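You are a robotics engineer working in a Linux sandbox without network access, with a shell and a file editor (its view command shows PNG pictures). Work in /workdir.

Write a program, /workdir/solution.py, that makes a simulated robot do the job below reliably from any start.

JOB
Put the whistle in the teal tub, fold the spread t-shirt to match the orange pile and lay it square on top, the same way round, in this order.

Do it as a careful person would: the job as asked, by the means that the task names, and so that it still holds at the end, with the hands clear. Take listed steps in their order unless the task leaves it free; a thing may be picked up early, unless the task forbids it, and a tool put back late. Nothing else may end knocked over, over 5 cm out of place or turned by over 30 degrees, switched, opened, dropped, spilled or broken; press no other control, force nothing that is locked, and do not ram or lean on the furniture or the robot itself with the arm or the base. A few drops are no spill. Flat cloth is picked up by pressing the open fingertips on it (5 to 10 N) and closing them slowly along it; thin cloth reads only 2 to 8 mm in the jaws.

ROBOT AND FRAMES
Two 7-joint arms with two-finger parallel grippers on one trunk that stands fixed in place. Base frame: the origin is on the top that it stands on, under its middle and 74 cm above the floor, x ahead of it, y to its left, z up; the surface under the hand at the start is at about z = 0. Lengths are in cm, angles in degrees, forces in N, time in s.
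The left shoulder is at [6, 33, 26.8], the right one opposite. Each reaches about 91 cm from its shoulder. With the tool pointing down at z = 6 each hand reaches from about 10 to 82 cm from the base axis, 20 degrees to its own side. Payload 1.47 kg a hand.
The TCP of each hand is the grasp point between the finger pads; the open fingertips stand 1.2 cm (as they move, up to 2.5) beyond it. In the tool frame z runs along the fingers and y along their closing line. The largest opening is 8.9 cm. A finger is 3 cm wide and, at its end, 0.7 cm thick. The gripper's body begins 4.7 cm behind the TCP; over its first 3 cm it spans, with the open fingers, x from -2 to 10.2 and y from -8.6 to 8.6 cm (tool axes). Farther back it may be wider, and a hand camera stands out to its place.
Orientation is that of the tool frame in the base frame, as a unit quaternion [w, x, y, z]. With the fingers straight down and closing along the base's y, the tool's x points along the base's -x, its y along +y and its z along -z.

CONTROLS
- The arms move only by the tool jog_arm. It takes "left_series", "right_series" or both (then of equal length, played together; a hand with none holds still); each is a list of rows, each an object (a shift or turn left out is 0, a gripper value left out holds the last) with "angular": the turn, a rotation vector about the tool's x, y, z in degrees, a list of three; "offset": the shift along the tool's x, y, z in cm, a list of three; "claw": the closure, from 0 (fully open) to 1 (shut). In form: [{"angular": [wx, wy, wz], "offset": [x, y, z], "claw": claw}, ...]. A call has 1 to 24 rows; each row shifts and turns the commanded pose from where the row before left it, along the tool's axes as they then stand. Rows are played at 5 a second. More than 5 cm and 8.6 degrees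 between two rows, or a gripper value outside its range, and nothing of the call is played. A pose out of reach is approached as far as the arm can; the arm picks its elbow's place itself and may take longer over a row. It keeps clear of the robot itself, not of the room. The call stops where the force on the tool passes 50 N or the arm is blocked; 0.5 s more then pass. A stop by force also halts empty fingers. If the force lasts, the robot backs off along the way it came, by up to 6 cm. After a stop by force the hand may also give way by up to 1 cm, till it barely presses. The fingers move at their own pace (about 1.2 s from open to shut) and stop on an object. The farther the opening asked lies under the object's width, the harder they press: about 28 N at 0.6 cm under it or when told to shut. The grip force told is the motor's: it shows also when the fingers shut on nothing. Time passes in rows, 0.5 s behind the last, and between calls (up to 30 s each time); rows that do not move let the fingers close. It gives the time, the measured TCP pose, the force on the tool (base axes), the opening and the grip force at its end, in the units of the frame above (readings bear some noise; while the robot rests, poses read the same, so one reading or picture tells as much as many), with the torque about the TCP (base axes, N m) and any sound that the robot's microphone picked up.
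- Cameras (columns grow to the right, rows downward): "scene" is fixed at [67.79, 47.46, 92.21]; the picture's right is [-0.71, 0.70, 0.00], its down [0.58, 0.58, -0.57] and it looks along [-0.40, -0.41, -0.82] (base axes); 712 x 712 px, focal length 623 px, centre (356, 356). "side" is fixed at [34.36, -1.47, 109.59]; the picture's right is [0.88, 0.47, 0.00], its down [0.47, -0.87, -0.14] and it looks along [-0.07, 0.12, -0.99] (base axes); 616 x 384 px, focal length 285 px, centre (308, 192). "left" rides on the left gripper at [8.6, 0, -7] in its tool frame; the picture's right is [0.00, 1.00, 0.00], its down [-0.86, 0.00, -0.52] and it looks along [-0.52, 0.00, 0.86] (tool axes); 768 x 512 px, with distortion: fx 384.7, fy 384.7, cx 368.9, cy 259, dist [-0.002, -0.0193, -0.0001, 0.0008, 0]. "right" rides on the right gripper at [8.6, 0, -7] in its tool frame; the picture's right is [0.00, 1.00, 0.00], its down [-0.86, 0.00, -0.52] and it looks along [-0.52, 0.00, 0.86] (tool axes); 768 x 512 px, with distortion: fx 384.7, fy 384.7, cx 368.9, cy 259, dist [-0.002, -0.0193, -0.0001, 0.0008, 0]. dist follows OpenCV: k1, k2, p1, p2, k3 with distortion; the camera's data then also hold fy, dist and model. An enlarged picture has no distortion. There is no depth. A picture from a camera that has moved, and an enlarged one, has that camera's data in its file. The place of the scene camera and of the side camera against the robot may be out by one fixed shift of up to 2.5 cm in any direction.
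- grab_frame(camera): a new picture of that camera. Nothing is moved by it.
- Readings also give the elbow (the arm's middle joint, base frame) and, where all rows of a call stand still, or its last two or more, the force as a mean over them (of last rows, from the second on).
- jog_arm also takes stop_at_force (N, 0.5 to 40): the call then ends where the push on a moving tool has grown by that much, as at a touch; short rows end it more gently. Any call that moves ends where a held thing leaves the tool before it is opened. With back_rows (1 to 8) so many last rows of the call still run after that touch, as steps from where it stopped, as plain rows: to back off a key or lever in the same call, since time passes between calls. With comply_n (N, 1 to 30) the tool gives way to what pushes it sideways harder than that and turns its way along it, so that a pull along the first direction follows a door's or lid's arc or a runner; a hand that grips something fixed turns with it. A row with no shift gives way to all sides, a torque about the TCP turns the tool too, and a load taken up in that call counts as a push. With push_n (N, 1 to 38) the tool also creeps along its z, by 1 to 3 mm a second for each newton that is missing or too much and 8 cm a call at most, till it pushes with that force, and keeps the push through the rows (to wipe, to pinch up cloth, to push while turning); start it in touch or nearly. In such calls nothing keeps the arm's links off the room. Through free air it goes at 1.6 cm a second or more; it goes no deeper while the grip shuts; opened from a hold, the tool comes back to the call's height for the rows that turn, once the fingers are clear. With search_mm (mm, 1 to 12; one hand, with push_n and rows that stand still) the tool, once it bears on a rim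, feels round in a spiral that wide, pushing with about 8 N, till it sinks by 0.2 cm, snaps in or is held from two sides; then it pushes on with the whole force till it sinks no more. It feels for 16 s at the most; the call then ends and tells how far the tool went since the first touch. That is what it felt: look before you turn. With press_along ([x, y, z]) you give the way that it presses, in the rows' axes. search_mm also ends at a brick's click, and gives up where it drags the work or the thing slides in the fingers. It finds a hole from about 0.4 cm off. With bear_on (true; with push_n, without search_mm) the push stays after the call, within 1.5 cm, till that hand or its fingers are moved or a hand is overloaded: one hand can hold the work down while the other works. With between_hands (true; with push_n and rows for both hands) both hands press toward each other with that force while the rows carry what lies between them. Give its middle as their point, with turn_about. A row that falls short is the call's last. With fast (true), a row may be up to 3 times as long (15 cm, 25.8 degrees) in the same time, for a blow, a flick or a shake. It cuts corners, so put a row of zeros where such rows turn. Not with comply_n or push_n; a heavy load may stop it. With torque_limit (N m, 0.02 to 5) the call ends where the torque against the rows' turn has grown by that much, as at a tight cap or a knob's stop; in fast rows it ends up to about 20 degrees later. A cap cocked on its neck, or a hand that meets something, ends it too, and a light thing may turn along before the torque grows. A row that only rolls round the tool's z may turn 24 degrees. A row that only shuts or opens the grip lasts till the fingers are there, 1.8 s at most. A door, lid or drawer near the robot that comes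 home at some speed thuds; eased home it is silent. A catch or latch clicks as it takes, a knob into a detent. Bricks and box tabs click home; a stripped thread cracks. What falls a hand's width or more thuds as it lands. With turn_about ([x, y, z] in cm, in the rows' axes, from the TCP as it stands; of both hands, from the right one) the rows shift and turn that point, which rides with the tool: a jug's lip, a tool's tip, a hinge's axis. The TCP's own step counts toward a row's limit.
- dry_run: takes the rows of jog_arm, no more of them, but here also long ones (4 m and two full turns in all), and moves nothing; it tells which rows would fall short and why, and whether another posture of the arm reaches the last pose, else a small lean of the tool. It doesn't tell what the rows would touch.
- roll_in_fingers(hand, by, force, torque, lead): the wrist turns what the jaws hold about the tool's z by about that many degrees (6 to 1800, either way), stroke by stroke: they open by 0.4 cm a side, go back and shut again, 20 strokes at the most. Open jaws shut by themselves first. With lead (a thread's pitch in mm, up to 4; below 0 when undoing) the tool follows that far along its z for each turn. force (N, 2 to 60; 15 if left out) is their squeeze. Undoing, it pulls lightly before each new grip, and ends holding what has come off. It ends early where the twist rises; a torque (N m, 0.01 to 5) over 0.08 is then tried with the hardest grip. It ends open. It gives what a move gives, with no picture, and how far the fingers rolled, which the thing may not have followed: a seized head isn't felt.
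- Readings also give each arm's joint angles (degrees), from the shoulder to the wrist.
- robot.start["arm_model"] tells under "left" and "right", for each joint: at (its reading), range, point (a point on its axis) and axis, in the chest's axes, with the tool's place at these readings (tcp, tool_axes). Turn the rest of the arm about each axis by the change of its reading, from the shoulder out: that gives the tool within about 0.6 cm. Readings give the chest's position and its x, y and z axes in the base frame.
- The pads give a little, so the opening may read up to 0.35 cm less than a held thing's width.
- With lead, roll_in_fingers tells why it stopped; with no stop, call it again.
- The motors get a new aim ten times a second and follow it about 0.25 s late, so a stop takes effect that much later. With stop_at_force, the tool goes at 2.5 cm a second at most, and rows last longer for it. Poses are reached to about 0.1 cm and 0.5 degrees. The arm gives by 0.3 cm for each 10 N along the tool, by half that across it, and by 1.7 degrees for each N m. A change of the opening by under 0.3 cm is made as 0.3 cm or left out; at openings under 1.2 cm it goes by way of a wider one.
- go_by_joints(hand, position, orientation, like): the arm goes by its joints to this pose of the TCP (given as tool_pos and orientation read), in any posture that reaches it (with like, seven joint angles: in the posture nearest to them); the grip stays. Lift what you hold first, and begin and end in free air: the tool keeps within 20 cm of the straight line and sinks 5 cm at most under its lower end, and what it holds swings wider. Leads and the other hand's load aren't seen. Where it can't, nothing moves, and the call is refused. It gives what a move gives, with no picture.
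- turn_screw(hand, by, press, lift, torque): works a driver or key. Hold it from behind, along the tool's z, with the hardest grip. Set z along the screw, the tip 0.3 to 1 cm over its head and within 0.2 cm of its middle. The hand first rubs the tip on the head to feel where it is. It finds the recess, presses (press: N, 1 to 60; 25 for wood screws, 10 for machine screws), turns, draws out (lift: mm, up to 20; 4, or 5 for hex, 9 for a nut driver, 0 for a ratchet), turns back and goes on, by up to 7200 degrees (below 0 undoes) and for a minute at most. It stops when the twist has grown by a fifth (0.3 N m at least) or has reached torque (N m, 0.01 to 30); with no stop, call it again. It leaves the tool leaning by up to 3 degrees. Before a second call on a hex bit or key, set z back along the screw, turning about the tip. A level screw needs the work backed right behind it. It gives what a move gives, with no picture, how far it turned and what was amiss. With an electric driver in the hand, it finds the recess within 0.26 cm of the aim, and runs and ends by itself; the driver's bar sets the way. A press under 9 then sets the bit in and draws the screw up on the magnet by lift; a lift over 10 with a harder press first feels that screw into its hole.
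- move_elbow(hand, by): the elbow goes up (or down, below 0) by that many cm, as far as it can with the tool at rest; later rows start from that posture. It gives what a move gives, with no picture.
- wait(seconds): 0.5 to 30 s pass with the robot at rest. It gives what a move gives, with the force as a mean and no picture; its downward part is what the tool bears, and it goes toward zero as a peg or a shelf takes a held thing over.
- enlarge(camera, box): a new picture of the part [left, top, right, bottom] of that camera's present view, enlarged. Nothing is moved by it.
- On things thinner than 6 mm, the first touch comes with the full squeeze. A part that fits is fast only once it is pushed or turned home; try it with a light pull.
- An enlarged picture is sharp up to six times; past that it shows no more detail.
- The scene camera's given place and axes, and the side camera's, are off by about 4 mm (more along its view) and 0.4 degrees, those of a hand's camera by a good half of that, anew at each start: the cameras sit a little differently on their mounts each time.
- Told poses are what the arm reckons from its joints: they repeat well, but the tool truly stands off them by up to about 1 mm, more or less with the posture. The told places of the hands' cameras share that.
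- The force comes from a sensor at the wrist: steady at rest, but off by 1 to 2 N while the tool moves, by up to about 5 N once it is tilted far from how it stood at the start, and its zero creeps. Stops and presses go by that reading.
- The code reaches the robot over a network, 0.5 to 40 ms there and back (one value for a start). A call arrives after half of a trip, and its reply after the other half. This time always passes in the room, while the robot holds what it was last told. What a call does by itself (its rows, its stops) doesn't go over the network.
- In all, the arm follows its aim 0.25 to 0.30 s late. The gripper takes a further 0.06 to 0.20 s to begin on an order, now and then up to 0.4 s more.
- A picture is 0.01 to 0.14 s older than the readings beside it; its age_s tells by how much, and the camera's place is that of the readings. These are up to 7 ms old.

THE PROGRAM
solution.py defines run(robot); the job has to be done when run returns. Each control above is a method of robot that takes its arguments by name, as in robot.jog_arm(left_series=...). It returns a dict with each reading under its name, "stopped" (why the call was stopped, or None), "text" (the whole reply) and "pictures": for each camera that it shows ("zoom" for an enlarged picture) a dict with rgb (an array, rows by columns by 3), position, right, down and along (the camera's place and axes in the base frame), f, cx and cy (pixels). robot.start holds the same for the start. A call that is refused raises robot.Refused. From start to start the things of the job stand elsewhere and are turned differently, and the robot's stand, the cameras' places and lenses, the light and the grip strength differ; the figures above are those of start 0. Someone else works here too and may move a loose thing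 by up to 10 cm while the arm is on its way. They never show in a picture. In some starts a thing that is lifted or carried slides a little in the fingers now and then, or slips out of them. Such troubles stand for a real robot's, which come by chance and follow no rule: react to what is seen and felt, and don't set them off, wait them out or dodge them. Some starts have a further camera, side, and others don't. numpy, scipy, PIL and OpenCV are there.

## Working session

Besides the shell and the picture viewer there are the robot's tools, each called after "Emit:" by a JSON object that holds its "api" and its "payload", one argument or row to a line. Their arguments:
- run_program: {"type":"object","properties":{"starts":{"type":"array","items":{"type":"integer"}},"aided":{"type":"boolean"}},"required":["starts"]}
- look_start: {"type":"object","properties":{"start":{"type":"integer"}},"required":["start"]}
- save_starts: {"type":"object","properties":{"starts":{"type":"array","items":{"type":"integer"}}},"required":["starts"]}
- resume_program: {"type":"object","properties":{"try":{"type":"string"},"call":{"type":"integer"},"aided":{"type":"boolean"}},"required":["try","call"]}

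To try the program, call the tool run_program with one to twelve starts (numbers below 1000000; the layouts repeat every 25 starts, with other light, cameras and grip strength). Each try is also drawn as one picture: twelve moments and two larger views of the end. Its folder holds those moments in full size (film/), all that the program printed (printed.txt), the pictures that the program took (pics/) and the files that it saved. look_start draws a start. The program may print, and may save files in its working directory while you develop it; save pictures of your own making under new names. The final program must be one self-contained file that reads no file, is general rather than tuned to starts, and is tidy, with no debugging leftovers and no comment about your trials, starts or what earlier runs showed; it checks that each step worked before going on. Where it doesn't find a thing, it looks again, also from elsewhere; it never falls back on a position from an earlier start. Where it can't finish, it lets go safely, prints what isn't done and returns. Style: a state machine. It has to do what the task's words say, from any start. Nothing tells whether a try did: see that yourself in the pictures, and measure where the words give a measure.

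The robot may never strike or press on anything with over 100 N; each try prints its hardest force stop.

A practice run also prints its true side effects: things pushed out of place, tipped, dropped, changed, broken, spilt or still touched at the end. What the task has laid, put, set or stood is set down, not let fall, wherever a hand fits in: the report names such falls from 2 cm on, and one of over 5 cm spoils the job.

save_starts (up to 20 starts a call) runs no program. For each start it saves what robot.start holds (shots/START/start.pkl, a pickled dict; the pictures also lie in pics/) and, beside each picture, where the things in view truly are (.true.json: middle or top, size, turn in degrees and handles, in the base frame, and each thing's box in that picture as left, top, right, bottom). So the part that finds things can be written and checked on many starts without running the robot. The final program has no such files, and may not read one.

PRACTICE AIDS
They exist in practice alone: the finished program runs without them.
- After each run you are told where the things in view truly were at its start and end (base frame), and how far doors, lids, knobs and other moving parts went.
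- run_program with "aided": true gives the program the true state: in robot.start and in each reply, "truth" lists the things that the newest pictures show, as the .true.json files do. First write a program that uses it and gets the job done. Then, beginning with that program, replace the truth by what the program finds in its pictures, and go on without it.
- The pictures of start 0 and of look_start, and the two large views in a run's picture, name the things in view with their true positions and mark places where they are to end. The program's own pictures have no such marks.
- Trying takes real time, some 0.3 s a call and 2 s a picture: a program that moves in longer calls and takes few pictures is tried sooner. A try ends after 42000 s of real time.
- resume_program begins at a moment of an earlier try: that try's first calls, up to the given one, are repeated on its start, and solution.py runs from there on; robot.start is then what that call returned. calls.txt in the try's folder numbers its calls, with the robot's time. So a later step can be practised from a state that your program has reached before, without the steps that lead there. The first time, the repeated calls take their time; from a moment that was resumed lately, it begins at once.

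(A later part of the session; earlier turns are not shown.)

```bash
cd /workdir && cat src/a_motion.py
```

```text
"""Puts the whistle in the teal tub, then folds the spread t-shirt and lays it on the pile.

Everything is found with the hands' cameras. Both hands pinch a long fold line and lift it, so that the
side and its sleeve swing under the body. With both sides under, they pinch the strip across its middle;
it hangs doubled, is laid on the pile and is drawn square by the outer hand, the one on the pile's side.
Lengths are in cm, angles in degrees, forces in N.
"""
import math
import pickle, time  #dbg
from contextlib import suppress
from enum import Enum, auto
from itertools import product

import cv2
import numpy as np
from scipy import ndimage
from scipy.spatial.transform import Rotation

HANDS = ("left", "right")
OTHER = {"left": "right", "right": "left"}
SIDE = {"left": 1.0, "right": -1.0}
UP = np.array([0.0, 0.0, 1.0])
LEVEL = np.array([1.0, 1.0, 0.0])

FULL_OPENING = 8.88
TIP = 2.5
FINGER_HALF = 1.5
WRIST_BACK, WRIST_ASIDE = 24.7, 7.6
ARM_FOLDED, ARM_STRETCHED = 16.5, 63.9
CAMERA = np.array([8.6, 0.0, -7.0])
HAND_CORNERS = np.array([[11.2, 2.2, -5.0], [11.2, -2.2, -5.0], [-6.5, 2.5, -7.7], [-6.5, -2.5, -7.7],
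                         [0.0, 5.5, -4.7], [0.0, -5.5, -4.7]])


class Trouble(Exception):
    """A step cannot be finished."""


class NotSeen(Trouble):
    """A picture does not show what it should; another one may."""


# ---------------------------------------------------------------- geometry

def vec(x, y, z=0.0):
    return np.array([x, y, z], float)


def unit(v):
    return np.asarray(v, float) / np.linalg.norm(v)


def apart(a, b):
    """The level distance between points."""
    return np.linalg.norm((np.asarray(a) - b) * LEVEL, axis=-1)


def heading(degrees):
    return vec(math.cos(math.radians(degrees)), math.sin(math.radians(degrees)))


def bearing(v):
    return math.degrees(math.atan2(v[1], v[0]))


def wrap(degrees):
    return (degrees + 180.0) % 360.0 - 180.0


def turn(axis, degrees):
    return Rotation.from_rotvec(unit(axis) * math.radians(degrees)).as_matrix()


def upright(camera_side):
    """Fingers straight down, the hand camera on the given side, the jaws closing across it."""
    x = unit(camera_side)
    return np.column_stack([x, np.cross(-UP, x), -UP])


def leaning(axes, toward, degrees):
    """The same hand with its fingers swung by some degrees toward a level direction."""
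    return turn(np.cross(toward, UP), degrees) @ axes


def at_tips(point, axes):
    """The tool pose that has the lowest part of the fingertips at a point."""
    sine = -axes[2, 0]
    aside = FINGER_HALF * float(np.clip(sine * math.sqrt(2), -1, 1))
    lift = (FINGER_HALF - abs(aside)) * abs(sine)
    return point + lift * UP - TIP * axes[:, 2] - aside * axes[:, 0], axes


def shifted(pose, by):
    return pose[0] + by, pose[1]


def backed(pose, distance):
    return shifted(pose, -distance * pose[1][:, 2])


def hovering(pose, height=11.0):
    """The pose drawn back along its fingers till it is so much higher."""
    return backed(pose, height / -pose[1][2, 2])


def reach_of_tips(opening):
    """How far the fingertips stand beyond the TCP; they swing on an arc."""
    return math.sqrt(5.5 ** 2 - (opening / 2 - 0.85) ** 2) - 2.95


def claw_for(opening):
    return float(np.clip(1.0 - opening / FULL_OPENING, 0.0, 1.0))


class Frame:
    """A level frame; on a garment u runs from the collar to the hem and v across."""

    def __init__(self, origin, degrees):
        self.origin = vec(origin[0], origin[1])
        self.degrees = degrees
        self.u, self.v = heading(degrees), heading(degrees + 90)

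    def point(self, u, v, z=0.0):
        return self.origin + np.multiply.outer(u, self.u) + np.multiply.outer(v, self.v) + z * UP

    def local(self, points):
        d = np.asarray(points, float) - self.origin
        return d @ self.u, d @ self.v

    def along(self, u, offset, slope):
        """The frame on the line v = offset + slope * u, with its origin at u."""
        return Frame(self.point(u, offset + slope * u), self.degrees + math.degrees(math.atan(slope)))


WORLD = Frame((0, 0), 0)


# ---------------------------------------------------------------- motion

class Arms:
    def __init__(self, robot):
        self.robot = robot
        self.state = robot.start
        height = robot.start["chest position"][2]
        self.shoulder = {h: vec(*robot.start["arm_model"][h]["point"][0][:2], height) for h in HANDS}
        self.n = 0; self.t0 = time.time()  #dbg

    def call(self, name, **arguments):
        self.n += 1  #dbg
        reply = getattr(self.robot, name)(**arguments)
        if "left_tool_pos" in reply:
            self.state = reply
        return reply

    def pose(self, hand):
        w, x, y, z = self.state[hand + "_orientation"]
        return np.array(self.state[hand + "_tool_pos"], float), Rotation.from_quat([x, y, z, w]).as_matrix()

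    def opening(self, hand):
        return self.state[hand + "_gripper_width"]

    def force(self, hand):
        return np.array(self.state.get(hand + "_mean force", self.state[hand + "_force"]), float)

    def outward(self, hand, point):
        return unit((point - self.shoulder[hand]) * LEVEL)

    def in_reach(self, hand, pose):
        """Whether the arm spans the way to a pose, neither stretched nor folded to its end."""
        p, axes = pose
        to_wrist = p - WRIST_BACK * axes[:, 2] - self.shoulder[hand]
        along = to_wrist @ axes[:, 2]
        span = math.hypot(along, np.linalg.norm(to_wrist - along * axes[:, 2]) - WRIST_ASIDE)
        return ARM_FOLDED <= span <= ARM_STRETCHED

    def wrist_roll(self, hand, pose):
        """How far the wrist has to roll from its middle position, where the camera points outward."""
        return abs(wrap(bearing(np.cross(pose[1][:, 1] * LEVEL, -UP)) - bearing(self.outward(hand, pose[0]))))

    def passes_other_arm(self, hand, pose):
        """Whether the arm, stretched out to a pose, stays clear of the other arm's foot."""
        wrist = backed(pose, WRIST_BACK)[0]
        links = np.vstack([np.linspace(self.shoulder[hand], wrist, 40), np.linspace(wrist, pose[0], 20)])
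        return apart(links, self.shoulder[OTHER[hand]]).min() > 13.0

    def rows(self, paths, step, claw=None):
        """Rows that lead each hand through its poses, all hands in step."""
        now = {h: self.pose(h) for h in paths}
        series = {h: [] for h in paths}
        for goals in zip(*paths.values()):
            legs = {h: (p - now[h][0], Rotation.from_matrix(now[h][1].T @ axes).as_rotvec())
                    for h, (p, axes) in zip(paths, goals)}
            count = max(math.ceil(max(np.linalg.norm(shift) / step, math.degrees(np.linalg.norm(spin)) / 8.0, 1))
                        for shift, spin in legs.values())
            for h, (shift, spin) in legs.items():
                p, axes = now[h]
                for _ in range(count):
                    row = {"offset": (axes.T @ shift / count).tolist(), "angular": np.degrees(spin / count).tolist()}
                    if claw is not None:
                        row["claw"] = claw
                    series[h].append(row)
                    axes = axes @ Rotation.from_rotvec(spin / count).as_matrix()
                now[h] = (p + shift, axes)
        return series

    def play(self, series, **options):
        for first in range(0, len(next(iter(series.values()))), 24):
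            part = {h + "_series": rows[first:first + 24] for h, rows in series.items()}
            reply = self.call("jog_arm", **part, **options)
            if reply["stopped"] or "out of reach" in reply["text"]:
                note("!!", reply["stopped"], [l for l in reply["text"].split("\n") if "out of reach" in l])  #dbg
                return

    def move(self, paths, step=4.8, opening=None, **options):
        """Follows the paths; tells whether every hand has arrived."""
        self.play(self.rows(paths, step, None if opening is None else claw_for(opening)), **options)
        miss = max(np.linalg.norm(self.pose(h)[0] - path[-1][0]) for h, path in paths.items())
        if miss > 0.7: note("!! miss", miss)  #dbg
        return miss < 0.7

    def move_together(self, stations, **options):
        return self.move({h: [station[h] for station in stations] for h in stations[0]}, **options)

    def could_move(self, hand, *path):
        reply = self.call("dry_run", **{hand + "_series": self.rows({hand: path}, 50.0)[hand][:24]})
        if "every row is in reach" not in reply["text"]: note("!! dry", reply["text"])  #dbg
        return "every row is in reach" in reply["text"]

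    def jaws(self, hands, opening):
        self.play({h: [{"claw": claw_for(opening)}] for h in hands})

    def posture(self, hand, pose):
        """Joint angles near the arm's plain, elbow-up posture for a pose."""
        p, axes = pose
        azimuth = -SIDE[hand] * bearing(p - 20 * axes[:, 2] - self.shoulder[hand])
        camera = -SIDE[hand] * bearing(np.cross(axes[:, 1] * LEVEL, -UP))
        return [azimuth, 0.0, 0.0, 110.0, 0.0, 70.0, float(np.clip(wrap(azimuth - camera), -170, 170))]

    def travel(self, hand, pose):
        """Goes through free air to a pose; tells whether the hand has arrived."""
        p, axes = pose
        now = self.pose(hand)
        if np.linalg.norm(now[0] - p) < 0.3 and np.trace(now[1].T @ axes) > 2.999:
            return True
        x, y, z, w = Rotation.from_matrix(axes).as_quat()
        try:
            self.call("go_by_joints", hand=hand, position=p.tolist(), orientation=[w, x, y, z],
                      like=self.posture(hand, pose))
        except self.robot.Refused:
            note("!! refused", hand, p.round(1), axes[:, 0].round(2), axes[:, 2].round(2))  #dbg
            return False
        if self.state["stopped"]: note("!! travel", self.state["stopped"])  #dbg
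        return np.linalg.norm(self.pose(hand)[0] - p) < 1.0

    def travel_all(self, poses):
        """Brings each hand to its pose; one that is barred tries again after the other."""
        waiting = [h for h in poses if not self.travel(h, poses[h])]
        return all([self.travel(h, poses[h]) for h in waiting])

    def rise(self, hands, height):
        """Draws low hands back along their fingers and up to a height."""
        paths = {}
        for h in hands:
            if self.pose(h)[0][2] < height - 1:
                p, axes = backed(self.pose(h), 2.5)
                paths[h] = [(p + UP, axes), (vec(p[0], p[1], max(height, p[2] + 1)) - 4 * axes[:, 2] * LEVEL, axes)]
        if paths:
            self.move(paths)

    def press(self, poses, opening, force):
        """Sets the open fingertips down and lowers them till each hand bears on what lies below."""
        if not self.move({h: [shifted(pose, 1.5 * UP)] for h, pose in poses.items()}, opening=opening):
            return False
        free = {h: self.force(h)[2] for h in poses}
        self.move({h: [pose] for h, pose in poses.items()})
        for _ in range(10):
            felt = {h: self.force(h)[2] - free[h] for h in poses}
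            note("     press", {h: (round(felt[h], 1), round(float(self.pose(h)[0][2]), 2)) for h in poses})  #dbg
            if all(abs(f - force) < 1.5 for f in felt.values()):
                return True
            sink = {h: 0.3 if f < 1.5 else float(np.clip((force - f) * 0.045, -0.4, 0.25)) for h, f in felt.items()}
            self.play({h: [{"offset": (self.pose(h)[1].T @ (-sink[h] * UP)).tolist()}] for h in poses})
        return all(2.0 < f < 14.0 for f in felt.values())

    def pinch(self, poses, opening, drift=np.zeros(3), count=4):
        """Presses the fingertips on the cloth and shuts them along it; tells whether each hand holds cloth."""
        if not self.press(poses, opening, 7.5):
            return False
        widths = np.linspace(opening, 0.0, count + 1)
        series = {}
        for h in poses:
            axes = self.pose(h)[1]
            series[h] = []
            for before, after in zip(widths, widths[1:]):
                shift = drift / count + (reach_of_tips(before) - reach_of_tips(after)) * axes[:, 2]
                series[h].append({"offset": (axes.T @ shift + 0.001).tolist(), "claw": claw_for(after)})
            series[h].append({"offset": [0.0, 0.0, 0.0]})
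        self.play(series)
        return self.hold_cloth(poses)

    def hold_cloth(self, hands):
        return all(self.opening(h) > 0.12 for h in hands)

    def look(self, hand):
        return View(self.call("grab_frame", camera=hand)["pictures"][hand], self.opening(hand))
```

```bash
cd /workdir && cat src/b_sight.py
```

```text
# ---------------------------------------------------------------- sight

WHISTLE_HEIGHT = 1.8
TUB_HEIGHT, TUB_WALL = 4.0, 0.45


class View:
    """A picture from a hand's camera, with that hand's own fingers masked out."""

    def __init__(self, picture, opening):
        self.rgb = np.asarray(picture["rgb"])
        self.position = np.asarray(picture["position"], float)
        self.axes = np.column_stack([picture["right"], picture["down"], picture["along"]]).astype(float)
        self.f = np.array([picture["f"], picture.get("fy", picture["f"])], float)
        self.centre = np.array([picture["cx"], picture["cy"]], float)
        self.dist = np.asarray(picture.get("dist", np.zeros(5)), float)
        self.clear = np.ones(self.rgb.shape[:2], np.uint8)
        gap = max(0.0, 14 * opening - 6)
        finger = np.array([(gap, 32), (32 + 17 * opening, 32), (38 + 19.5 * opening, 78), (54 + 19.5 * opening, 78),
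                           (64 + 23 * opening, 135), (82 + 23 * opening, 135), (107 + 22 * opening, 175),
                           (250 + 14 * opening, 254), (gap, 254)])
        for mirror in (1, -1):
            cv2.fillPoly(self.clear, [np.int32(self.centre + finger * [mirror, 1])], 0)

    def pixels(self, points):
        local = (points - self.position) @ self.axes
        depth = np.maximum(local[..., 2], 1e-3)
        x, y = local[..., 0] / depth, local[..., 1] / depth
        k1, k2, p1, p2, k3 = self.dist
        r2 = np.minimum(x * x + y * y, 3.0)
        gain = 1 + r2 * (k1 + r2 * (k2 + r2 * k3))
        x, y = (x * gain + 2 * p1 * x * y + p2 * (r2 + 2 * x * x),
                y * gain + p1 * (r2 + 2 * y * y) + 2 * p2 * x * y)
        return np.clip(x * self.f[0] + self.centre[0], -9, 9999), np.clip(y * self.f[1] + self.centre[1], -9, 9999)

    def sample(self, points):
        """The colours seen at a grid of points, and which of them are in sight."""
        column, row = (np.float32(a - 0.5) for a in self.pixels(points))
        colours = cv2.remap(self.rgb, column, row, cv2.INTER_LINEAR, borderMode=cv2.BORDER_REPLICATE)
        seen = cv2.remap(self.clear, column, row, cv2.INTER_NEAREST) > 0
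        return cv2.GaussianBlur(colours.astype(np.float32), (0, 0), 0.7), seen


def orangeness(colours):
    return (colours[..., 0] - colours[..., 1]) / (colours.sum(-1) + 25.0)


def tealness(colours):
    return (np.minimum(colours[..., 1], colours[..., 2]) - colours[..., 0]) / (colours.sum(-1) + 12.0)


class Plan:
    """A top view of a level patch at some height, put together from several pictures."""

    def __init__(self, views, x_range, y_range, z, cell):
        self.cell = cell
        grid = np.meshgrid(np.arange(*x_range, cell), np.arange(*y_range, cell), indexing="ij")
        self.points = WORLD.point(*grid, z)
        self.samples = [view.sample(self.points) for view in views]
        self.sightings = np.sum([seen for _, seen in self.samples], axis=0)
        self.seen = self.sightings > 0

    @classmethod
    def around(cls, views, middle, radius, z, cell):
        x, y = middle[:2]
        return cls(views, (x - radius, x + radius), (y - radius, y + radius), z, cell)

    @classmethod
    def of_table(cls, views, z=0.4, cell=0.2):
        return cls(views, (-3, 67), (-78, 78), z, cell)

    def mean(self, measure):
        total = np.sum([measure(colours) * seen for colours, seen in self.samples], axis=0)
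        return total / np.maximum(self.sightings, 1)

    def cloth(self):
        score = self.mean(orangeness)
        if not (score > 0.15).any():
            return score > 0.15
        level = np.median(score[score > 0.15])
        core = ndimage.binary_opening(score > 0.75 * level, iterations=max(1, round(0.6 / self.cell)))
        core |= ndimage.binary_closing(core, np.ones((3, 3)), iterations=round(1.4 / self.cell))
        rim = ndimage.binary_dilation(core, np.ones((3, 3)), iterations=max(1, round(0.8 / self.cell)))
        return ndimage.binary_fill_holes(rim & (score > 0.48 * level))

    def blobs(self, mask, least):
        """The connected parts of a mask with at least so many square cm, the largest first."""
        labels, _ = ndimage.label(mask)
        areas = np.bincount(labels.ravel())[1:] * self.cell ** 2
        return [labels == k + 1 for k in np.argsort(-areas) if areas[k] >= least]

    def area(self, mask):
        return mask.sum() * self.cell ** 2

    def middle(self, mask):
        return self.points[mask].mean(0) * LEVEL

    def nearest(self, masks, point):
        return min(masks, key=lambda mask: apart(self.middle(mask), point), default=None)


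def hull_of(mask):
    filled = np.zeros(mask.shape, np.uint8)
    cv2.fillConvexPoly(filled, cv2.convexHull(np.argwhere(mask)[:, ::-1].astype(np.int32)), 1)
    return filled > 0


class Box:
    """The smallest level rectangle round some points; its frame's u runs the long way."""

    def __init__(self, points):
        middle, (a, b), degrees = cv2.minAreaRect(np.float32(points[:, :2]))
        self.frame = Frame(middle, degrees if a >= b else degrees + 90)
        self.middle, self.length, self.width = self.frame.origin, max(a, b), min(a, b)

    def holds(self, points, margin=0.0):
        u, v = self.frame.local(points)
        return (np.abs(u) < self.length / 2 + margin) & (np.abs(v) < self.width / 2 + margin)


def locate_tub(views):
    plan = Plan.of_table(views, TUB_HEIGHT / 2, 0.3)
    teal = np.any([seen & (tealness(colours) > 0.1) for colours, seen in plan.samples], axis=0)
    blobs = plan.blobs(ndimage.binary_opening(teal, iterations=2), 25)
    return Box(plan.points[blobs[0]]) if blobs else None


def measure_tub(view, near):
    """The tub's footprint: what its outline covers both at the table's level and at its rim's."""
    covered = True
    for z in (0.0, TUB_HEIGHT):
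        plan = Plan.around([view], near, 22, z, 0.1)
        blobs = plan.blobs(ndimage.binary_opening(plan.mean(tealness) > 0.1, iterations=2), 20)
        if not blobs:
            return None
        covered = covered & hull_of(blobs[0])
    return Box(plan.points[covered]) if plan.area(covered) > 30 else None


def black_area_in(view, tub):
    """How many square cm on the tub's floor are dark and much less teal than the rest of it."""
    plan = Plan.around([view], tub.middle, 8, WHISTLE_HEIGHT, 0.1)
    colours, seen = plan.samples[0]
    colours = cv2.GaussianBlur(colours, (0, 0), 1.5)
    floor = seen & tub.holds(plan.points, -TUB_WALL)
    greyness = (colours[..., 0] + 1) / (colours[..., 1:].min(-1) + 6)
    level = np.median(greyness[floor])
    black = floor & (greyness > level + 0.25 * (1 - level)) & (colours.max(-1) < 130)
    return plan.area(ndimage.binary_opening(black, iterations=3))


class Whistle:
    """A black shape of the whistle's size, with its round barrel and the way its mouthpiece points."""

    def __init__(self, plan, mask):
        self.box = Box(plan.points[mask])
        depth = ndimage.distance_transform_edt(mask)
        self.barrel = plan.middle(depth > 0.85 * depth.max())
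        distance = apart(plan.points, self.barrel)
        self.mouth = unit(plan.middle(mask & (distance > 0.7 * distance[mask].max())) - self.barrel)
        beside = ndimage.binary_dilation(mask, iterations=round(2.2 / plan.cell))
        self.by_cloth = plan.area(beside & (plan.mean(orangeness) > 0.15)) > 0.5


def whistles_in(plan):
    colours, seen = plan.samples[0]
    red = colours[..., 0]
    ground = cv2.medianBlur(np.uint8(red), 2 * round(4.5 / plan.cell) + 1)
    dark = (red < 0.45 * ground) & (tealness(colours) < 0.13) & (orangeness(colours) < 0.12)
    cut_off = ndimage.binary_dilation(~seen, border_value=1)
    found = []
    for with_shadow in plan.blobs(ndimage.binary_opening(dark & seen), 2.5):
        black = with_shadow & (red < np.median(red[with_shadow]) + 0.12 * ground)
        for mask in plan.blobs(ndimage.binary_fill_holes(black), 2.5)[:1]:
            if plan.area(mask) < 15 and not (mask & cut_off).any():
                whistle = Whistle(plan, mask)
                if 3.3 < whistle.box.length < 7.8 and 1.3 < whistle.box.width < 4.6:
                    found.append(whistle)
    return found


def locate_whistles(views):
    """Whistle shapes on the table, first those on which the most pictures agree."""
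    found = [whistles_in(Plan.of_table([view], WHISTLE_HEIGHT / 2, 0.15)) for view in views]
    ranked = []
    for view, whistles in zip(views, found):
        for whistle in whistles:
            patch = Plan.around(views, whistle.box.middle, 4, WHISTLE_HEIGHT / 2, 1.0)
            votes = sum(1 if any(apart(w.box.middle, whistle.box.middle) < 3 for w in others) else -int(seen.all())
                        for others, (_, seen) in zip(found, patch.samples))
            if votes >= 0:
                ranked.append((-votes, apart(view.position, whistle.barrel), whistle))
    return [whistle for *_, whistle in sorted(ranked, key=lambda entry: entry[:2])]


def line_fit(along, across):
    """A robust line across = offset + slope * along."""
    keep = np.ones(len(along), bool)
    for _ in range(4):
        slope, offset = np.polyfit(along[keep], across[keep], 1)
        error = np.abs(across - offset - slope * along)
        keep = error <= max(0.25, 2.0 * np.median(error))
    return np.array([offset, slope])


class Outline:
    """The outline of a garment, measured in a frame."""
    STEP = 0.4

    def __init__(self, points, frame):
        self.u, self.v = frame.local(points)

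    def _edge(self, along, across, sign, low, high):
        stations = np.arange(low, high, self.STEP)
        index = np.round((along - low) / self.STEP).astype(int)
        inside = (index >= 0) & (index < len(stations))
        ends = np.full(len(stations), -np.inf)
        np.maximum.at(ends, index[inside], sign * across[inside])
        found = np.isfinite(ends)
        if found.sum() < max(2, len(stations) // 2):
            raise NotSeen("an edge of the cloth is not where it should be")
        return stations[found], sign * (ends[found] + 0.05)

    def side(self, sign, low, high):
        return self._edge(self.u, self.v, sign, low, high)

    def end(self, sign, low, high):
        return self._edge(self.v, self.u, sign, low, high)

    def half_width(self, sign, low, high):
        return sign * float(np.median(self.side(sign, low, high)[1]))

    def top(self):
        return float(np.percentile(self.u, 0.03))

    def bottom(self):
        return float(np.median(self.end(1, -6, 6)[1]))

    def middle_line(self, low, high):
        return (line_fit(*self.side(1, low, high)) + line_fit(*self.side(-1, low, high))) / 2


def square_frames(plan, mask):
    """The four frames at the middle of a shape along which most of its outline runs straight."""
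    edge = plan.points[mask & ~ndimage.binary_erosion(mask)]

    def sharpness(degrees):
        counts = [np.bincount(((a - a.min()) / 0.2).astype(int)) for a in Frame((0, 0), degrees).local(edge)]
        return sum((ndimage.gaussian_filter1d(c.astype(float), 1.5, mode="constant") ** 2).sum() for c in counts)
    angle = max(np.arange(-45, 45, 0.5), key=sharpness)
    return [Frame(plan.middle(mask), angle + 90 * k) for k in range(4)]


class Shirt:
    """The spread shirt: its frame has the origin on its middle line, level with the collar's tips."""

    def __init__(self, plan, mask):
        points = plan.points[mask]

        def sleeves_ahead(frame):
            u, v = frame.local(points)
            middle = (v.max() + v.min()) / 2
            spread = np.abs(v - middle)
            return -u[spread > 0.9 * spread.max()].mean() - 3 * abs(middle)
        frame = max(square_frames(plan, mask), key=sleeves_ahead)
        for _ in range(2):
            outline = Outline(points, frame)
            top, hem = outline.top(), outline.bottom()
            frame = frame.along(top, *outline.middle_line((top + hem) / 2, hem - 2))
        outline = Outline(points, frame)
        self.frame, self.length = frame, outline.bottom()
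        self.half_body = np.mean([outline.half_width(s, self.length / 2, self.length - 2) for s in (1, -1)])
        self.half_span = (np.percentile(outline.v, 99.98) - np.percentile(outline.v, 0.02)) / 2
        self.top_edge = outline.end(-1, -self.half_body, self.half_body)

    def shoulder(self, v):
        """How far down the top edge lies at a distance from the middle line."""
        return float(np.mean(np.interp([-v, v], *self.top_edge)))


def height_of(views, middle):
    """The height at which two views of a patterned top agree best."""
    def agreement(z):
        (a, seen_a), (b, seen_b) = Plan.around(views, middle, 8, z, 0.15).samples
        a, b = (grey - cv2.GaussianBlur(grey, (0, 0), 8) for grey in (a.sum(-1), b.sum(-1)))
        return np.corrcoef(a[seen_a & seen_b], b[seen_a & seen_b])[0, 1]
    return float(max(np.arange(1.0, 12.0, 0.1), key=agreement))


class Pile:
    """Folded shirts seen from above: the frame's origin is the middle of their collar edge."""

    def __init__(self, views, near, collar_to_hem):
        self.height = height_of(views, near)
        self.top = self.height + 0.5
        plan = Plan.around(views[-1:], near, 25, self.height - 1.0, 0.15)
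        blob = plan.nearest(plan.blobs(plan.cloth(), 250), near)
        if blob is None:
            raise NotSeen("the pile is not in sight")
        mask = hull_of(blob)
        self.outline = plan.points[blob & ~ndimage.binary_erosion(blob)]
        printed = ndimage.binary_erosion(mask, iterations=8) & plan.seen & (plan.mean(orangeness) < 0.08)
        if plan.area(printed) > 10 and apart(plan.middle(printed), plan.middle(mask)) > 2:
            collar_to_hem = plan.middle(printed) - plan.middle(mask)
        frame = max(square_frames(plan, mask), key=lambda f: f.u @ collar_to_hem)
        outline = Outline(plan.points[mask], frame)
        self.frame = frame.along(outline.top(), *outline.middle_line(-7, 7))
        self.length = outline.bottom() - outline.top()
        self.width = outline.half_width(1, -7, 7) + outline.half_width(-1, -7, 7)
        self.middle = self.frame.point(self.length / 2, 0)

    def covers(self, points, margin=0.0):
        u, v = self.frame.local(points)
        return (-margin < u) & (u < self.length + margin) & (np.abs(v) < self.width / 2 + margin)

    def floor_at(self, point):
        """The height of what a thing at this point would lie on."""
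        return self.top if self.covers(point) else 0.0

    def follow(self, view):
        """Finds the pile again by its far end and sides; tells whether it has been moved."""
        plan = Plan.around([view], self.middle, 26, self.height - 1.0, 0.15)
        blobs = plan.blobs(plan.cloth() & (self.frame.local(plan.points)[0] > 4), 120)
        save_plan(plan, "follow.jpg", blobs[0] if blobs else None)  #dbg
        if not blobs or plan.area(ndimage.binary_dilation(blobs[0], iterations=3) & ~plan.seen) > 2:
            return False
        mask = hull_of(blobs[0])
        if Box(plan.points[mask]).width < 9:
            return False
        frame = max(square_frames(plan, mask), key=lambda f: f.u @ self.frame.u)
        outline = Outline(plan.points[mask], frame)
        end = outline.bottom()
        width = sum(outline.half_width(side, end - 11, end - 2) for side in (1, -1))
        frame = frame.along(end - self.length, *outline.middle_line(end - 11, end - 2))
        middle = frame.point(self.length / 2, 0)
        note("follow", middle - self.middle, frame.degrees - self.frame.degrees, width)  #dbg
        if apart(middle, self.middle) < 2.0 or abs(width - self.width) > 2.0:
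            return False
        self.frame, self.middle = frame, middle
        return True
```

```bash
cd /workdir && sed -n 1,320p src/c_job.py
```

```text
# ---------------------------------------------------------------- the job

SURVEY_SPOTS = ((38.0, 23.0), (40.0, 44.0), (46.0, 13.0))
MOST_VISITS = 10

WHISTLE_OPENING = 4.0
WHISTLE_OUTLINE = np.array([[-2.0, 0.0], [-1.0, 1.1], [-1.0, -1.1], [0.8, 1.1], [0.8, -1.1], [3.4, 0.5], [3.4, -0.5]])
FINGER_CORNERS = np.array([[x, side * y, z] for x in (-FINGER_HALF, FINGER_HALF) for side in (1, -1)
                           for y, z in [(2.2, TIP)] + [(2.65, z) for z in np.arange(0.25, -2.5, -0.5)]])
MOST_TILT = 31.0            # of the whistle, as it is set down in the tub

TUB_GAP = 0.9               # cloth nearer to the tub than this may catch on it
TUB_DRAW = 2.6              # how far the tub is eased off a sleeve at a time
TUB_LEEWAY = 4.0            # and in all

NEAREST_PINCH = 10.0        # the least x at which a hand folds, clear of the robot's stand
SIDE_OPENING = 3.2
END_INSET = 2.4             # of a side's pinches, from the shoulder and the hem
FOLD_INSET = 1.4            # of the fold lines, inside the pile's width: folds open a little as the shirt hangs
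FOLD_TAPER = 0.25           # they open more at the collar's end
FIRST_DRAW = (4.5, 10.0)    # the least and the most that the first fold draws the shirt toward the middle
SIDE_LIFT = (2.3, 1.2)      # over the side's own length, for the first and the second fold
SIDE_PULL = (0.7, 1.2)      # that lays the body out taut, likewise

STRIP_OPENING = 4.5
STRIP_INSET = 3.0           # of the pinches from the strip's edges, so that they take the tucked sides too
INNER_TILTS = ((40, 0), (45, 5), (50, 10), (58, 20))    # the inner hand's lean and turn
LANDING_LEAD = 2.0          # the hanging ends start down so far before their place
LANDING_ASIDE = 2.4         # and so far outward, as they trail inward in the last draw
LAST_DRAW = 6.0
GOAL_ASIDE = 0.6            # that draw ends so far outward
DRAW_BOW = 0.17             # a longer draw bows outward, which keeps the shirt from turning
SQUARE_WITHIN = 2.5


class State(Enum):
    SURVEY = auto()
    FIND_WHISTLE = auto()
    PICK_WHISTLE = auto()
    PASS_WHISTLE = auto()
    PUT_IN_TUB = auto()
    CHECK_TUB = auto()
    MEASURE_SHIRT = auto()
    FREE_TUB = auto()
    SLIDE_SHIRT = auto()
    FOLD_SIDE = auto()
    PINCH_STRIP = auto()
    LIFT_STRIP = auto()
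    CARRY_STRIP = auto()
    LAY_ON_PILE = auto()
    CHECK_STACK = auto()
    DONE = auto()


class Grip:
    """How the whistle sits in a hand."""

    def __init__(self, hand, pose, lean, whistle, floor):
        p, axes = pose
        outline = Frame(whistle.barrel, bearing(whistle.mouth))
        points = np.vstack([outline.point(*WHISTLE_OUTLINE.T, floor + z) for z in (0.0, WHISTLE_HEIGHT)])
        self.hand, self.lean = hand, lean
        self.points, self.up = (points - p) @ axes, UP @ axes

    def tilt(self, axes):
        """How far from level the whistle is with the hand turned so."""
        return math.degrees(math.acos(min(1.0, axes[2] @ self.up)))


class Job:
    """One method for each state; each returns the state that follows."""

    def __init__(self, robot):
        self.arms = Arms(robot)
        self.released_in_tub = self.whistle_in_tub = self.shirt_on_pile = False
        self.outer = self.inner = None
        self.table = self.cloth = self.pile = self.tub = None
        self.whistle = self.grip = None
        self.ruled_out = []
        self.shirt = self.frame = self.strip_half = None
        self.tub_places = []
        self.folded = []
        self.laying = None

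    def run(self):
        state, visits = State.SURVEY, dict.fromkeys(State, 0)
        state = restore(self, state)  #dbg
        try:
            while state is not State.DONE:
                visits[state] += 1
                log(self.arms, state.name)  #dbg
                keep(self, state)  #dbg
                if state.name == STOP_AT: return  #dbg
                if visits[state] > MOST_VISITS:
                    raise Trouble(f"{state.name} does not succeed")
                state = getattr(self, state.name.lower())()
                if SKIP_WHISTLE and state is State.FIND_WHISTLE: state = State.MEASURE_SHIRT  #dbg
        except (Trouble, ValueError, self.arms.robot.Refused) as trouble:
            print(f"Stopped in {state.name}: {trouble}.")
            self.let_go()
        if not self.whistle_in_tub:
            print("Not done: the whistle is not in the tub.")
        if not self.shirt_on_pile:
            print("Not done: the t-shirt does not lie folded on the pile.")

    def let_go(self):
        """Sets down what the hands hold and draws them clear."""
        arms = self.arms
        holding = [h for h in HANDS if 0.12 < arms.opening(h) < 2.6 and arms.state[h + "_grip_force"] > 5]
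        if holding:
            sink = min(arms.pose(h)[0][2] for h in holding) - TIP - 1.0
            arms.move({h: [shifted(arms.pose(h), -max(sink, 0.1) * UP)] for h in holding}, stop_at_force=4)
            arms.jaws(holding, 3.2)
        arms.rise(HANDS, 22)

    # ---- looking

    def look_over_table(self, spot):
        axes = leaning(upright(vec(1, 0)), vec(1, 0), 22)
        self.arms.rise(HANDS, 12)
        if not self.arms.travel_all({h: (vec(spot[0], SIDE[h] * spot[1], 45), axes) for h in HANDS}):
            raise Trouble("the hands cannot get above the table")
        if max(self.arms.opening(h) for h in HANDS) > 0.5:
            self.arms.jaws(HANDS, 0)
        return [self.arms.look(h) for h in HANDS]

    def look_at_cloth(self, views):
        """Keeps the top view and the spread shirt's mask; returns the masks of other cloth."""
        self.table = Plan.of_table(views)
        blobs = self.table.blobs(self.table.cloth(), 200)
        if not blobs:
            raise NotSeen("no cloth is in sight")
        self.cloth = blobs[0]
        save_plan(self.table, f"plan_{self.arms.n:03d}.jpg", self.cloth)  #dbg
        return blobs[1:]

    def measure_pile(self, near, collar_to_hem):
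        outward = self.arms.outward(self.outer, near)
        axes = leaning(upright(outward), outward, 18)
        above = (near * LEVEL + 46 * UP - axes @ CAMERA, axes)
        if not self.arms.travel(self.outer, shifted(above, -9 * SIDE[self.outer] * axes[:, 1])):
            raise Trouble("the hand cannot get above the pile")
        views = [self.arms.look(self.outer)]
        self.arms.move({self.outer: [above]})
        return Pile(views + [self.arms.look(self.outer)], near, collar_to_hem)

    def park(self, hand):
        return self.arms.travel(hand, (vec(26, SIDE[hand] * 52, 45), upright(heading(SIDE[hand] * 45))))

    def from_each_spot(self, measure):
        """Measures in pictures from one spot after another, till they show what is needed."""
        for spot in SURVEY_SPOTS[:-1]:
            with suppress(NotSeen):
                return measure(self.look_over_table(spot))
        return measure(self.look_over_table(SURVEY_SPOTS[-1]))

    def survey(self):
        views = []

        def locate_things(new_views):
            views.extend(new_views)
            piles, self.tub = self.look_at_cloth(views), locate_tub(views)
            if not (piles and self.tub):
                raise NotSeen("the pile or the tub is not in sight")
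            near = self.table.middle(piles[0])
            self.outer, self.inner = HANDS if near[1] > 0 else HANDS[::-1]
            self.pile = self.measure_pile(near, Shirt(self.table, self.cloth).frame.u)
            return State.FIND_WHISTLE
        return self.from_each_spot(locate_things)

    # ---- the whistle

    def find_whistle(self):
        doubtful = []
        for spot in SURVEY_SPOTS:
            views = self.look_over_table(spot)
            self.tub = locate_tub(views) or self.tub
            for whistle in locate_whistles(views):
                note("sighted", whistle.barrel, bearing(whistle.mouth))  #dbg
                at_foot = min(apart(whistle.barrel, self.arms.shoulder[h]) for h in HANDS) < 9
                failures = sum(apart(whistle.barrel, point) < 3 for point in self.ruled_out)
                if not (at_foot or failures or self.tub.holds(whistle.barrel, 3.0)):
                    self.whistle = whistle
                    return State.PICK_WHISTLE
                doubtful.append((failures + at_foot, whistle))
        if not doubtful and self.released_in_tub:
            self.whistle_in_tub = True
            return State.MEASURE_SHIRT
        if not doubtful:
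            raise Trouble("the whistle is not in sight")
        self.whistle = min(doubtful, key=lambda entry: entry[0])[1]
        return State.PICK_WHISTLE

    def grasp_pose(self, whistle, twist, lean):
        """The jaws close across the barrel; the hand leans about their closing line, so both tips stay level."""
        camera_side = turn(UP, twist) @ whistle.mouth
        height = self.pile.floor_at(whistle.barrel) + (0.75 if whistle.by_cloth else 0.45)
        axes = leaning(upright(camera_side), camera_side, lean)
        return at_tips(whistle.barrel + 0.3 * whistle.mouth + height * UP, axes)

    def ways_to_grasp(self, hand):
        """Twists and leans with which a hand reaches the whistle, the plainest first."""
        ways = []
        for twist in (0, 20, -20, 180, 200, 160):
            for lean in (0, 15, -15, 30, 45)[:3 if hand == self.outer else 5]:
                pose = self.grasp_pose(self.whistle, twist, lean)
                if self.arms.in_reach(hand, pose) and self.arms.in_reach(hand, hovering(pose)):
                    cost = abs(lean) + 0.6 * abs(wrap(2 * twist)) / 2 + 0.1 * self.arms.wrist_roll(hand, pose)
                    ways.append((cost, twist, lean))
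        return [way[1:] for way in sorted(ways)]

    def hover_over_whistle(self):
        """Brings a hand over the whistle, the tub's own if it can; returns it with its twist and lean."""
        by_other_arm = apart(self.whistle.barrel, self.arms.shoulder[self.inner]) < 20
        for hand in [self.inner] if by_other_arm else [self.outer, self.inner]:
            ways = self.ways_to_grasp(hand)[:6]
            if ways and self.park(OTHER[hand]):
                for way in ways:
                    pose = self.grasp_pose(self.whistle, *way)
                    if self.arms.travel(hand, hovering(pose)) and self.arms.could_move(hand, pose):
                        return hand, way
        return None, None

    def pick_whistle(self):
        arms, expected = self.arms, self.whistle
        hand, way = self.hover_over_whistle()
        sightings = []
        if hand:
            arms.jaws([hand], WHISTLE_OPENING)
            height = self.pile.floor_at(expected.barrel) + WHISTLE_HEIGHT / 2
            sightings = whistles_in(Plan.around([arms.look(hand)], expected.barrel, 14, height, 0.1))
        if not sightings:
            self.ruled_out.append(expected.barrel)
            return State.FIND_WHISTLE
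        self.whistle = whistle = min(sightings, key=lambda w: apart(w.barrel, expected.barrel))
        note("close", hand, way, whistle.barrel, bearing(whistle.mouth), whistle.by_cloth)  #dbg
        pose = self.grasp_pose(whistle, *way)
        if apart(whistle.barrel, expected.barrel) > 3 or whistle.mouth @ expected.mouth < 0.9:
            return State.PICK_WHISTLE
        if arms.move({hand: [backed(pose, 3.0)]}) and arms.move({hand: [pose]}, step=0.6, stop_at_force=6):
            arms.jaws([hand], 0)
        log(arms, "grasp", [hand])  #dbg
        if not 1.3 < arms.opening(hand) < 3.2:
            arms.jaws([hand], WHISTLE_OPENING)
            arms.move({hand: [hovering(pose)]})
            return State.FIND_WHISTLE
        self.grip = Grip(hand, arms.pose(hand), way[1], whistle, self.pile.floor_at(whistle.barrel))
        arms.move({hand: [hovering(pose)]})
        if not self.holds_whistle(hand):
            return State.FIND_WHISTLE
        return State.PUT_IN_TUB if hand == self.outer and self.poses_in_tub() else State.PASS_WHISTLE

    def holds_whistle(self, hand):
        return self.arms.opening(hand) > 0.4

    def set_whistle_down(self, hand, pose):
        """Lowers the whistle till it touches and lets go; tells whether it has come down to the pose."""
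        arms, above = self.arms, shifted(pose, 5.5 * UP)
        arms.move({hand: [above]})
        for _ in range(3):
            arms.move({hand: [shifted(pose, -0.8 * UP)]}, step=0.5, stop_at_force=4)
            log(arms, "down", [hand]); note("  aimed", pose[0])  #dbg
            gap = arms.pose(hand)[0][2] - pose[0][2]
            if gap < 0.6:
                break
        arrived = gap < 1.5
        if arrived:
            arms.jaws([hand], max(arms.opening(hand), 2.2) + 0.9)
        arms.move({hand: [above, hovering(pose)]})
        return arrived

    def pass_whistle(self):
        """Lays the whistle on bare table where the tub's hand can take it upright."""
        arms, table, hand = self.arms, self.table, self.grip.hand
        bare = table.seen & (ndimage.distance_transform_edt(~table.cloth()) * table.cell > 6)
        spans = np.array([apart(table.points, arms.shoulder[h]) for h in HANDS])
        x = table.points[..., 0]
        free = bare & ~self.tub.holds(table.points, 10) & (spans.min(0) > 27) & (20 < x) & (x < 55)
        if not free.any():
            raise Trouble("there is no room to pass the whistle on")
        spot = table.points[free][np.argmin(spans.max(0)[free])] * LEVEL
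        along = arms.outward(self.outer, spot)
        for camera_side in (along, -along, np.cross(UP, along)):
            pose = at_tips(spot + 0.5 * UP, leaning(upright(camera_side), camera_side, self.grip.lean))
            arrived = arms.in_reach(hand, pose) and arms.travel(hand, hovering(pose))
            if not self.holds_whistle(hand) or (arrived and self.set_whistle_down(hand, pose)):
                self.ruled_out = []
                return State.FIND_WHISTLE
        raise Trouble("the whistle cannot be passed on")

    def poses_in_tub(self):
        """Poses that have the whistle on the tub's floor and the hand clear of its walls, the roomiest first."""
        arms, tub, options = self.arms, self.tub, []
        outward = arms.outward(self.outer, tub.middle)
        for lean in (0, 8, 14, 19, 24, 30):
            for degrees in range(0, 360, 15):
                axes = leaning(upright(heading(tub.frame.degrees + degrees)), -outward, lean)
                parts = np.vstack([self.grip.points, FINGER_CORNERS]) @ axes.T
                z = TUB_WALL - parts[:, 2].min()
                u, v = Frame((0, 0), tub.frame.degrees).local(parts[parts[:, 2] + z < TUB_HEIGHT + 0.2])
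                room = min(tub.length - np.ptp(u), tub.width - np.ptp(v)) / 2 - TUB_WALL
                pose = (tub.frame.point(-(u.max() + u.min()) / 2, -(v.max() + v.min()) / 2, z), axes)
                corners = pose[0] + HAND_CORNERS @ axes.T
                clear = corners[:, 2].min() > 5.5 and apart(corners, arms.shoulder[self.outer]).min() > 9
                if clear and self.grip.tilt(axes) < MOST_TILT and arms.in_reach(self.outer, pose):
                    cost = 0.005 * lean + 0.015 * self.grip.tilt(axes) + 0.002 * arms.wrist_roll(self.outer, pose)
                    options.append((cost - min(room, 1.0), pose))
                    ROOM[id(pose)] = (round(room, 2), lean, degrees, round(self.grip.tilt(axes)))  #dbg
        return [pose for _, pose in sorted(options, key=lambda option: option[0])]

    def put_in_tub(self):
        arms, hand = self.arms, self.outer
        for pose in self.poses_in_tub()[:10]:
            arrived = arms.travel(hand, hovering(pose, 13))
            if not self.holds_whistle(hand):
                return State.CHECK_TUB if apart(arms.pose(hand)[0], self.tub.middle) < 12 else State.FIND_WHISTLE
            if arrived and arms.could_move(hand, pose):
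                break
```

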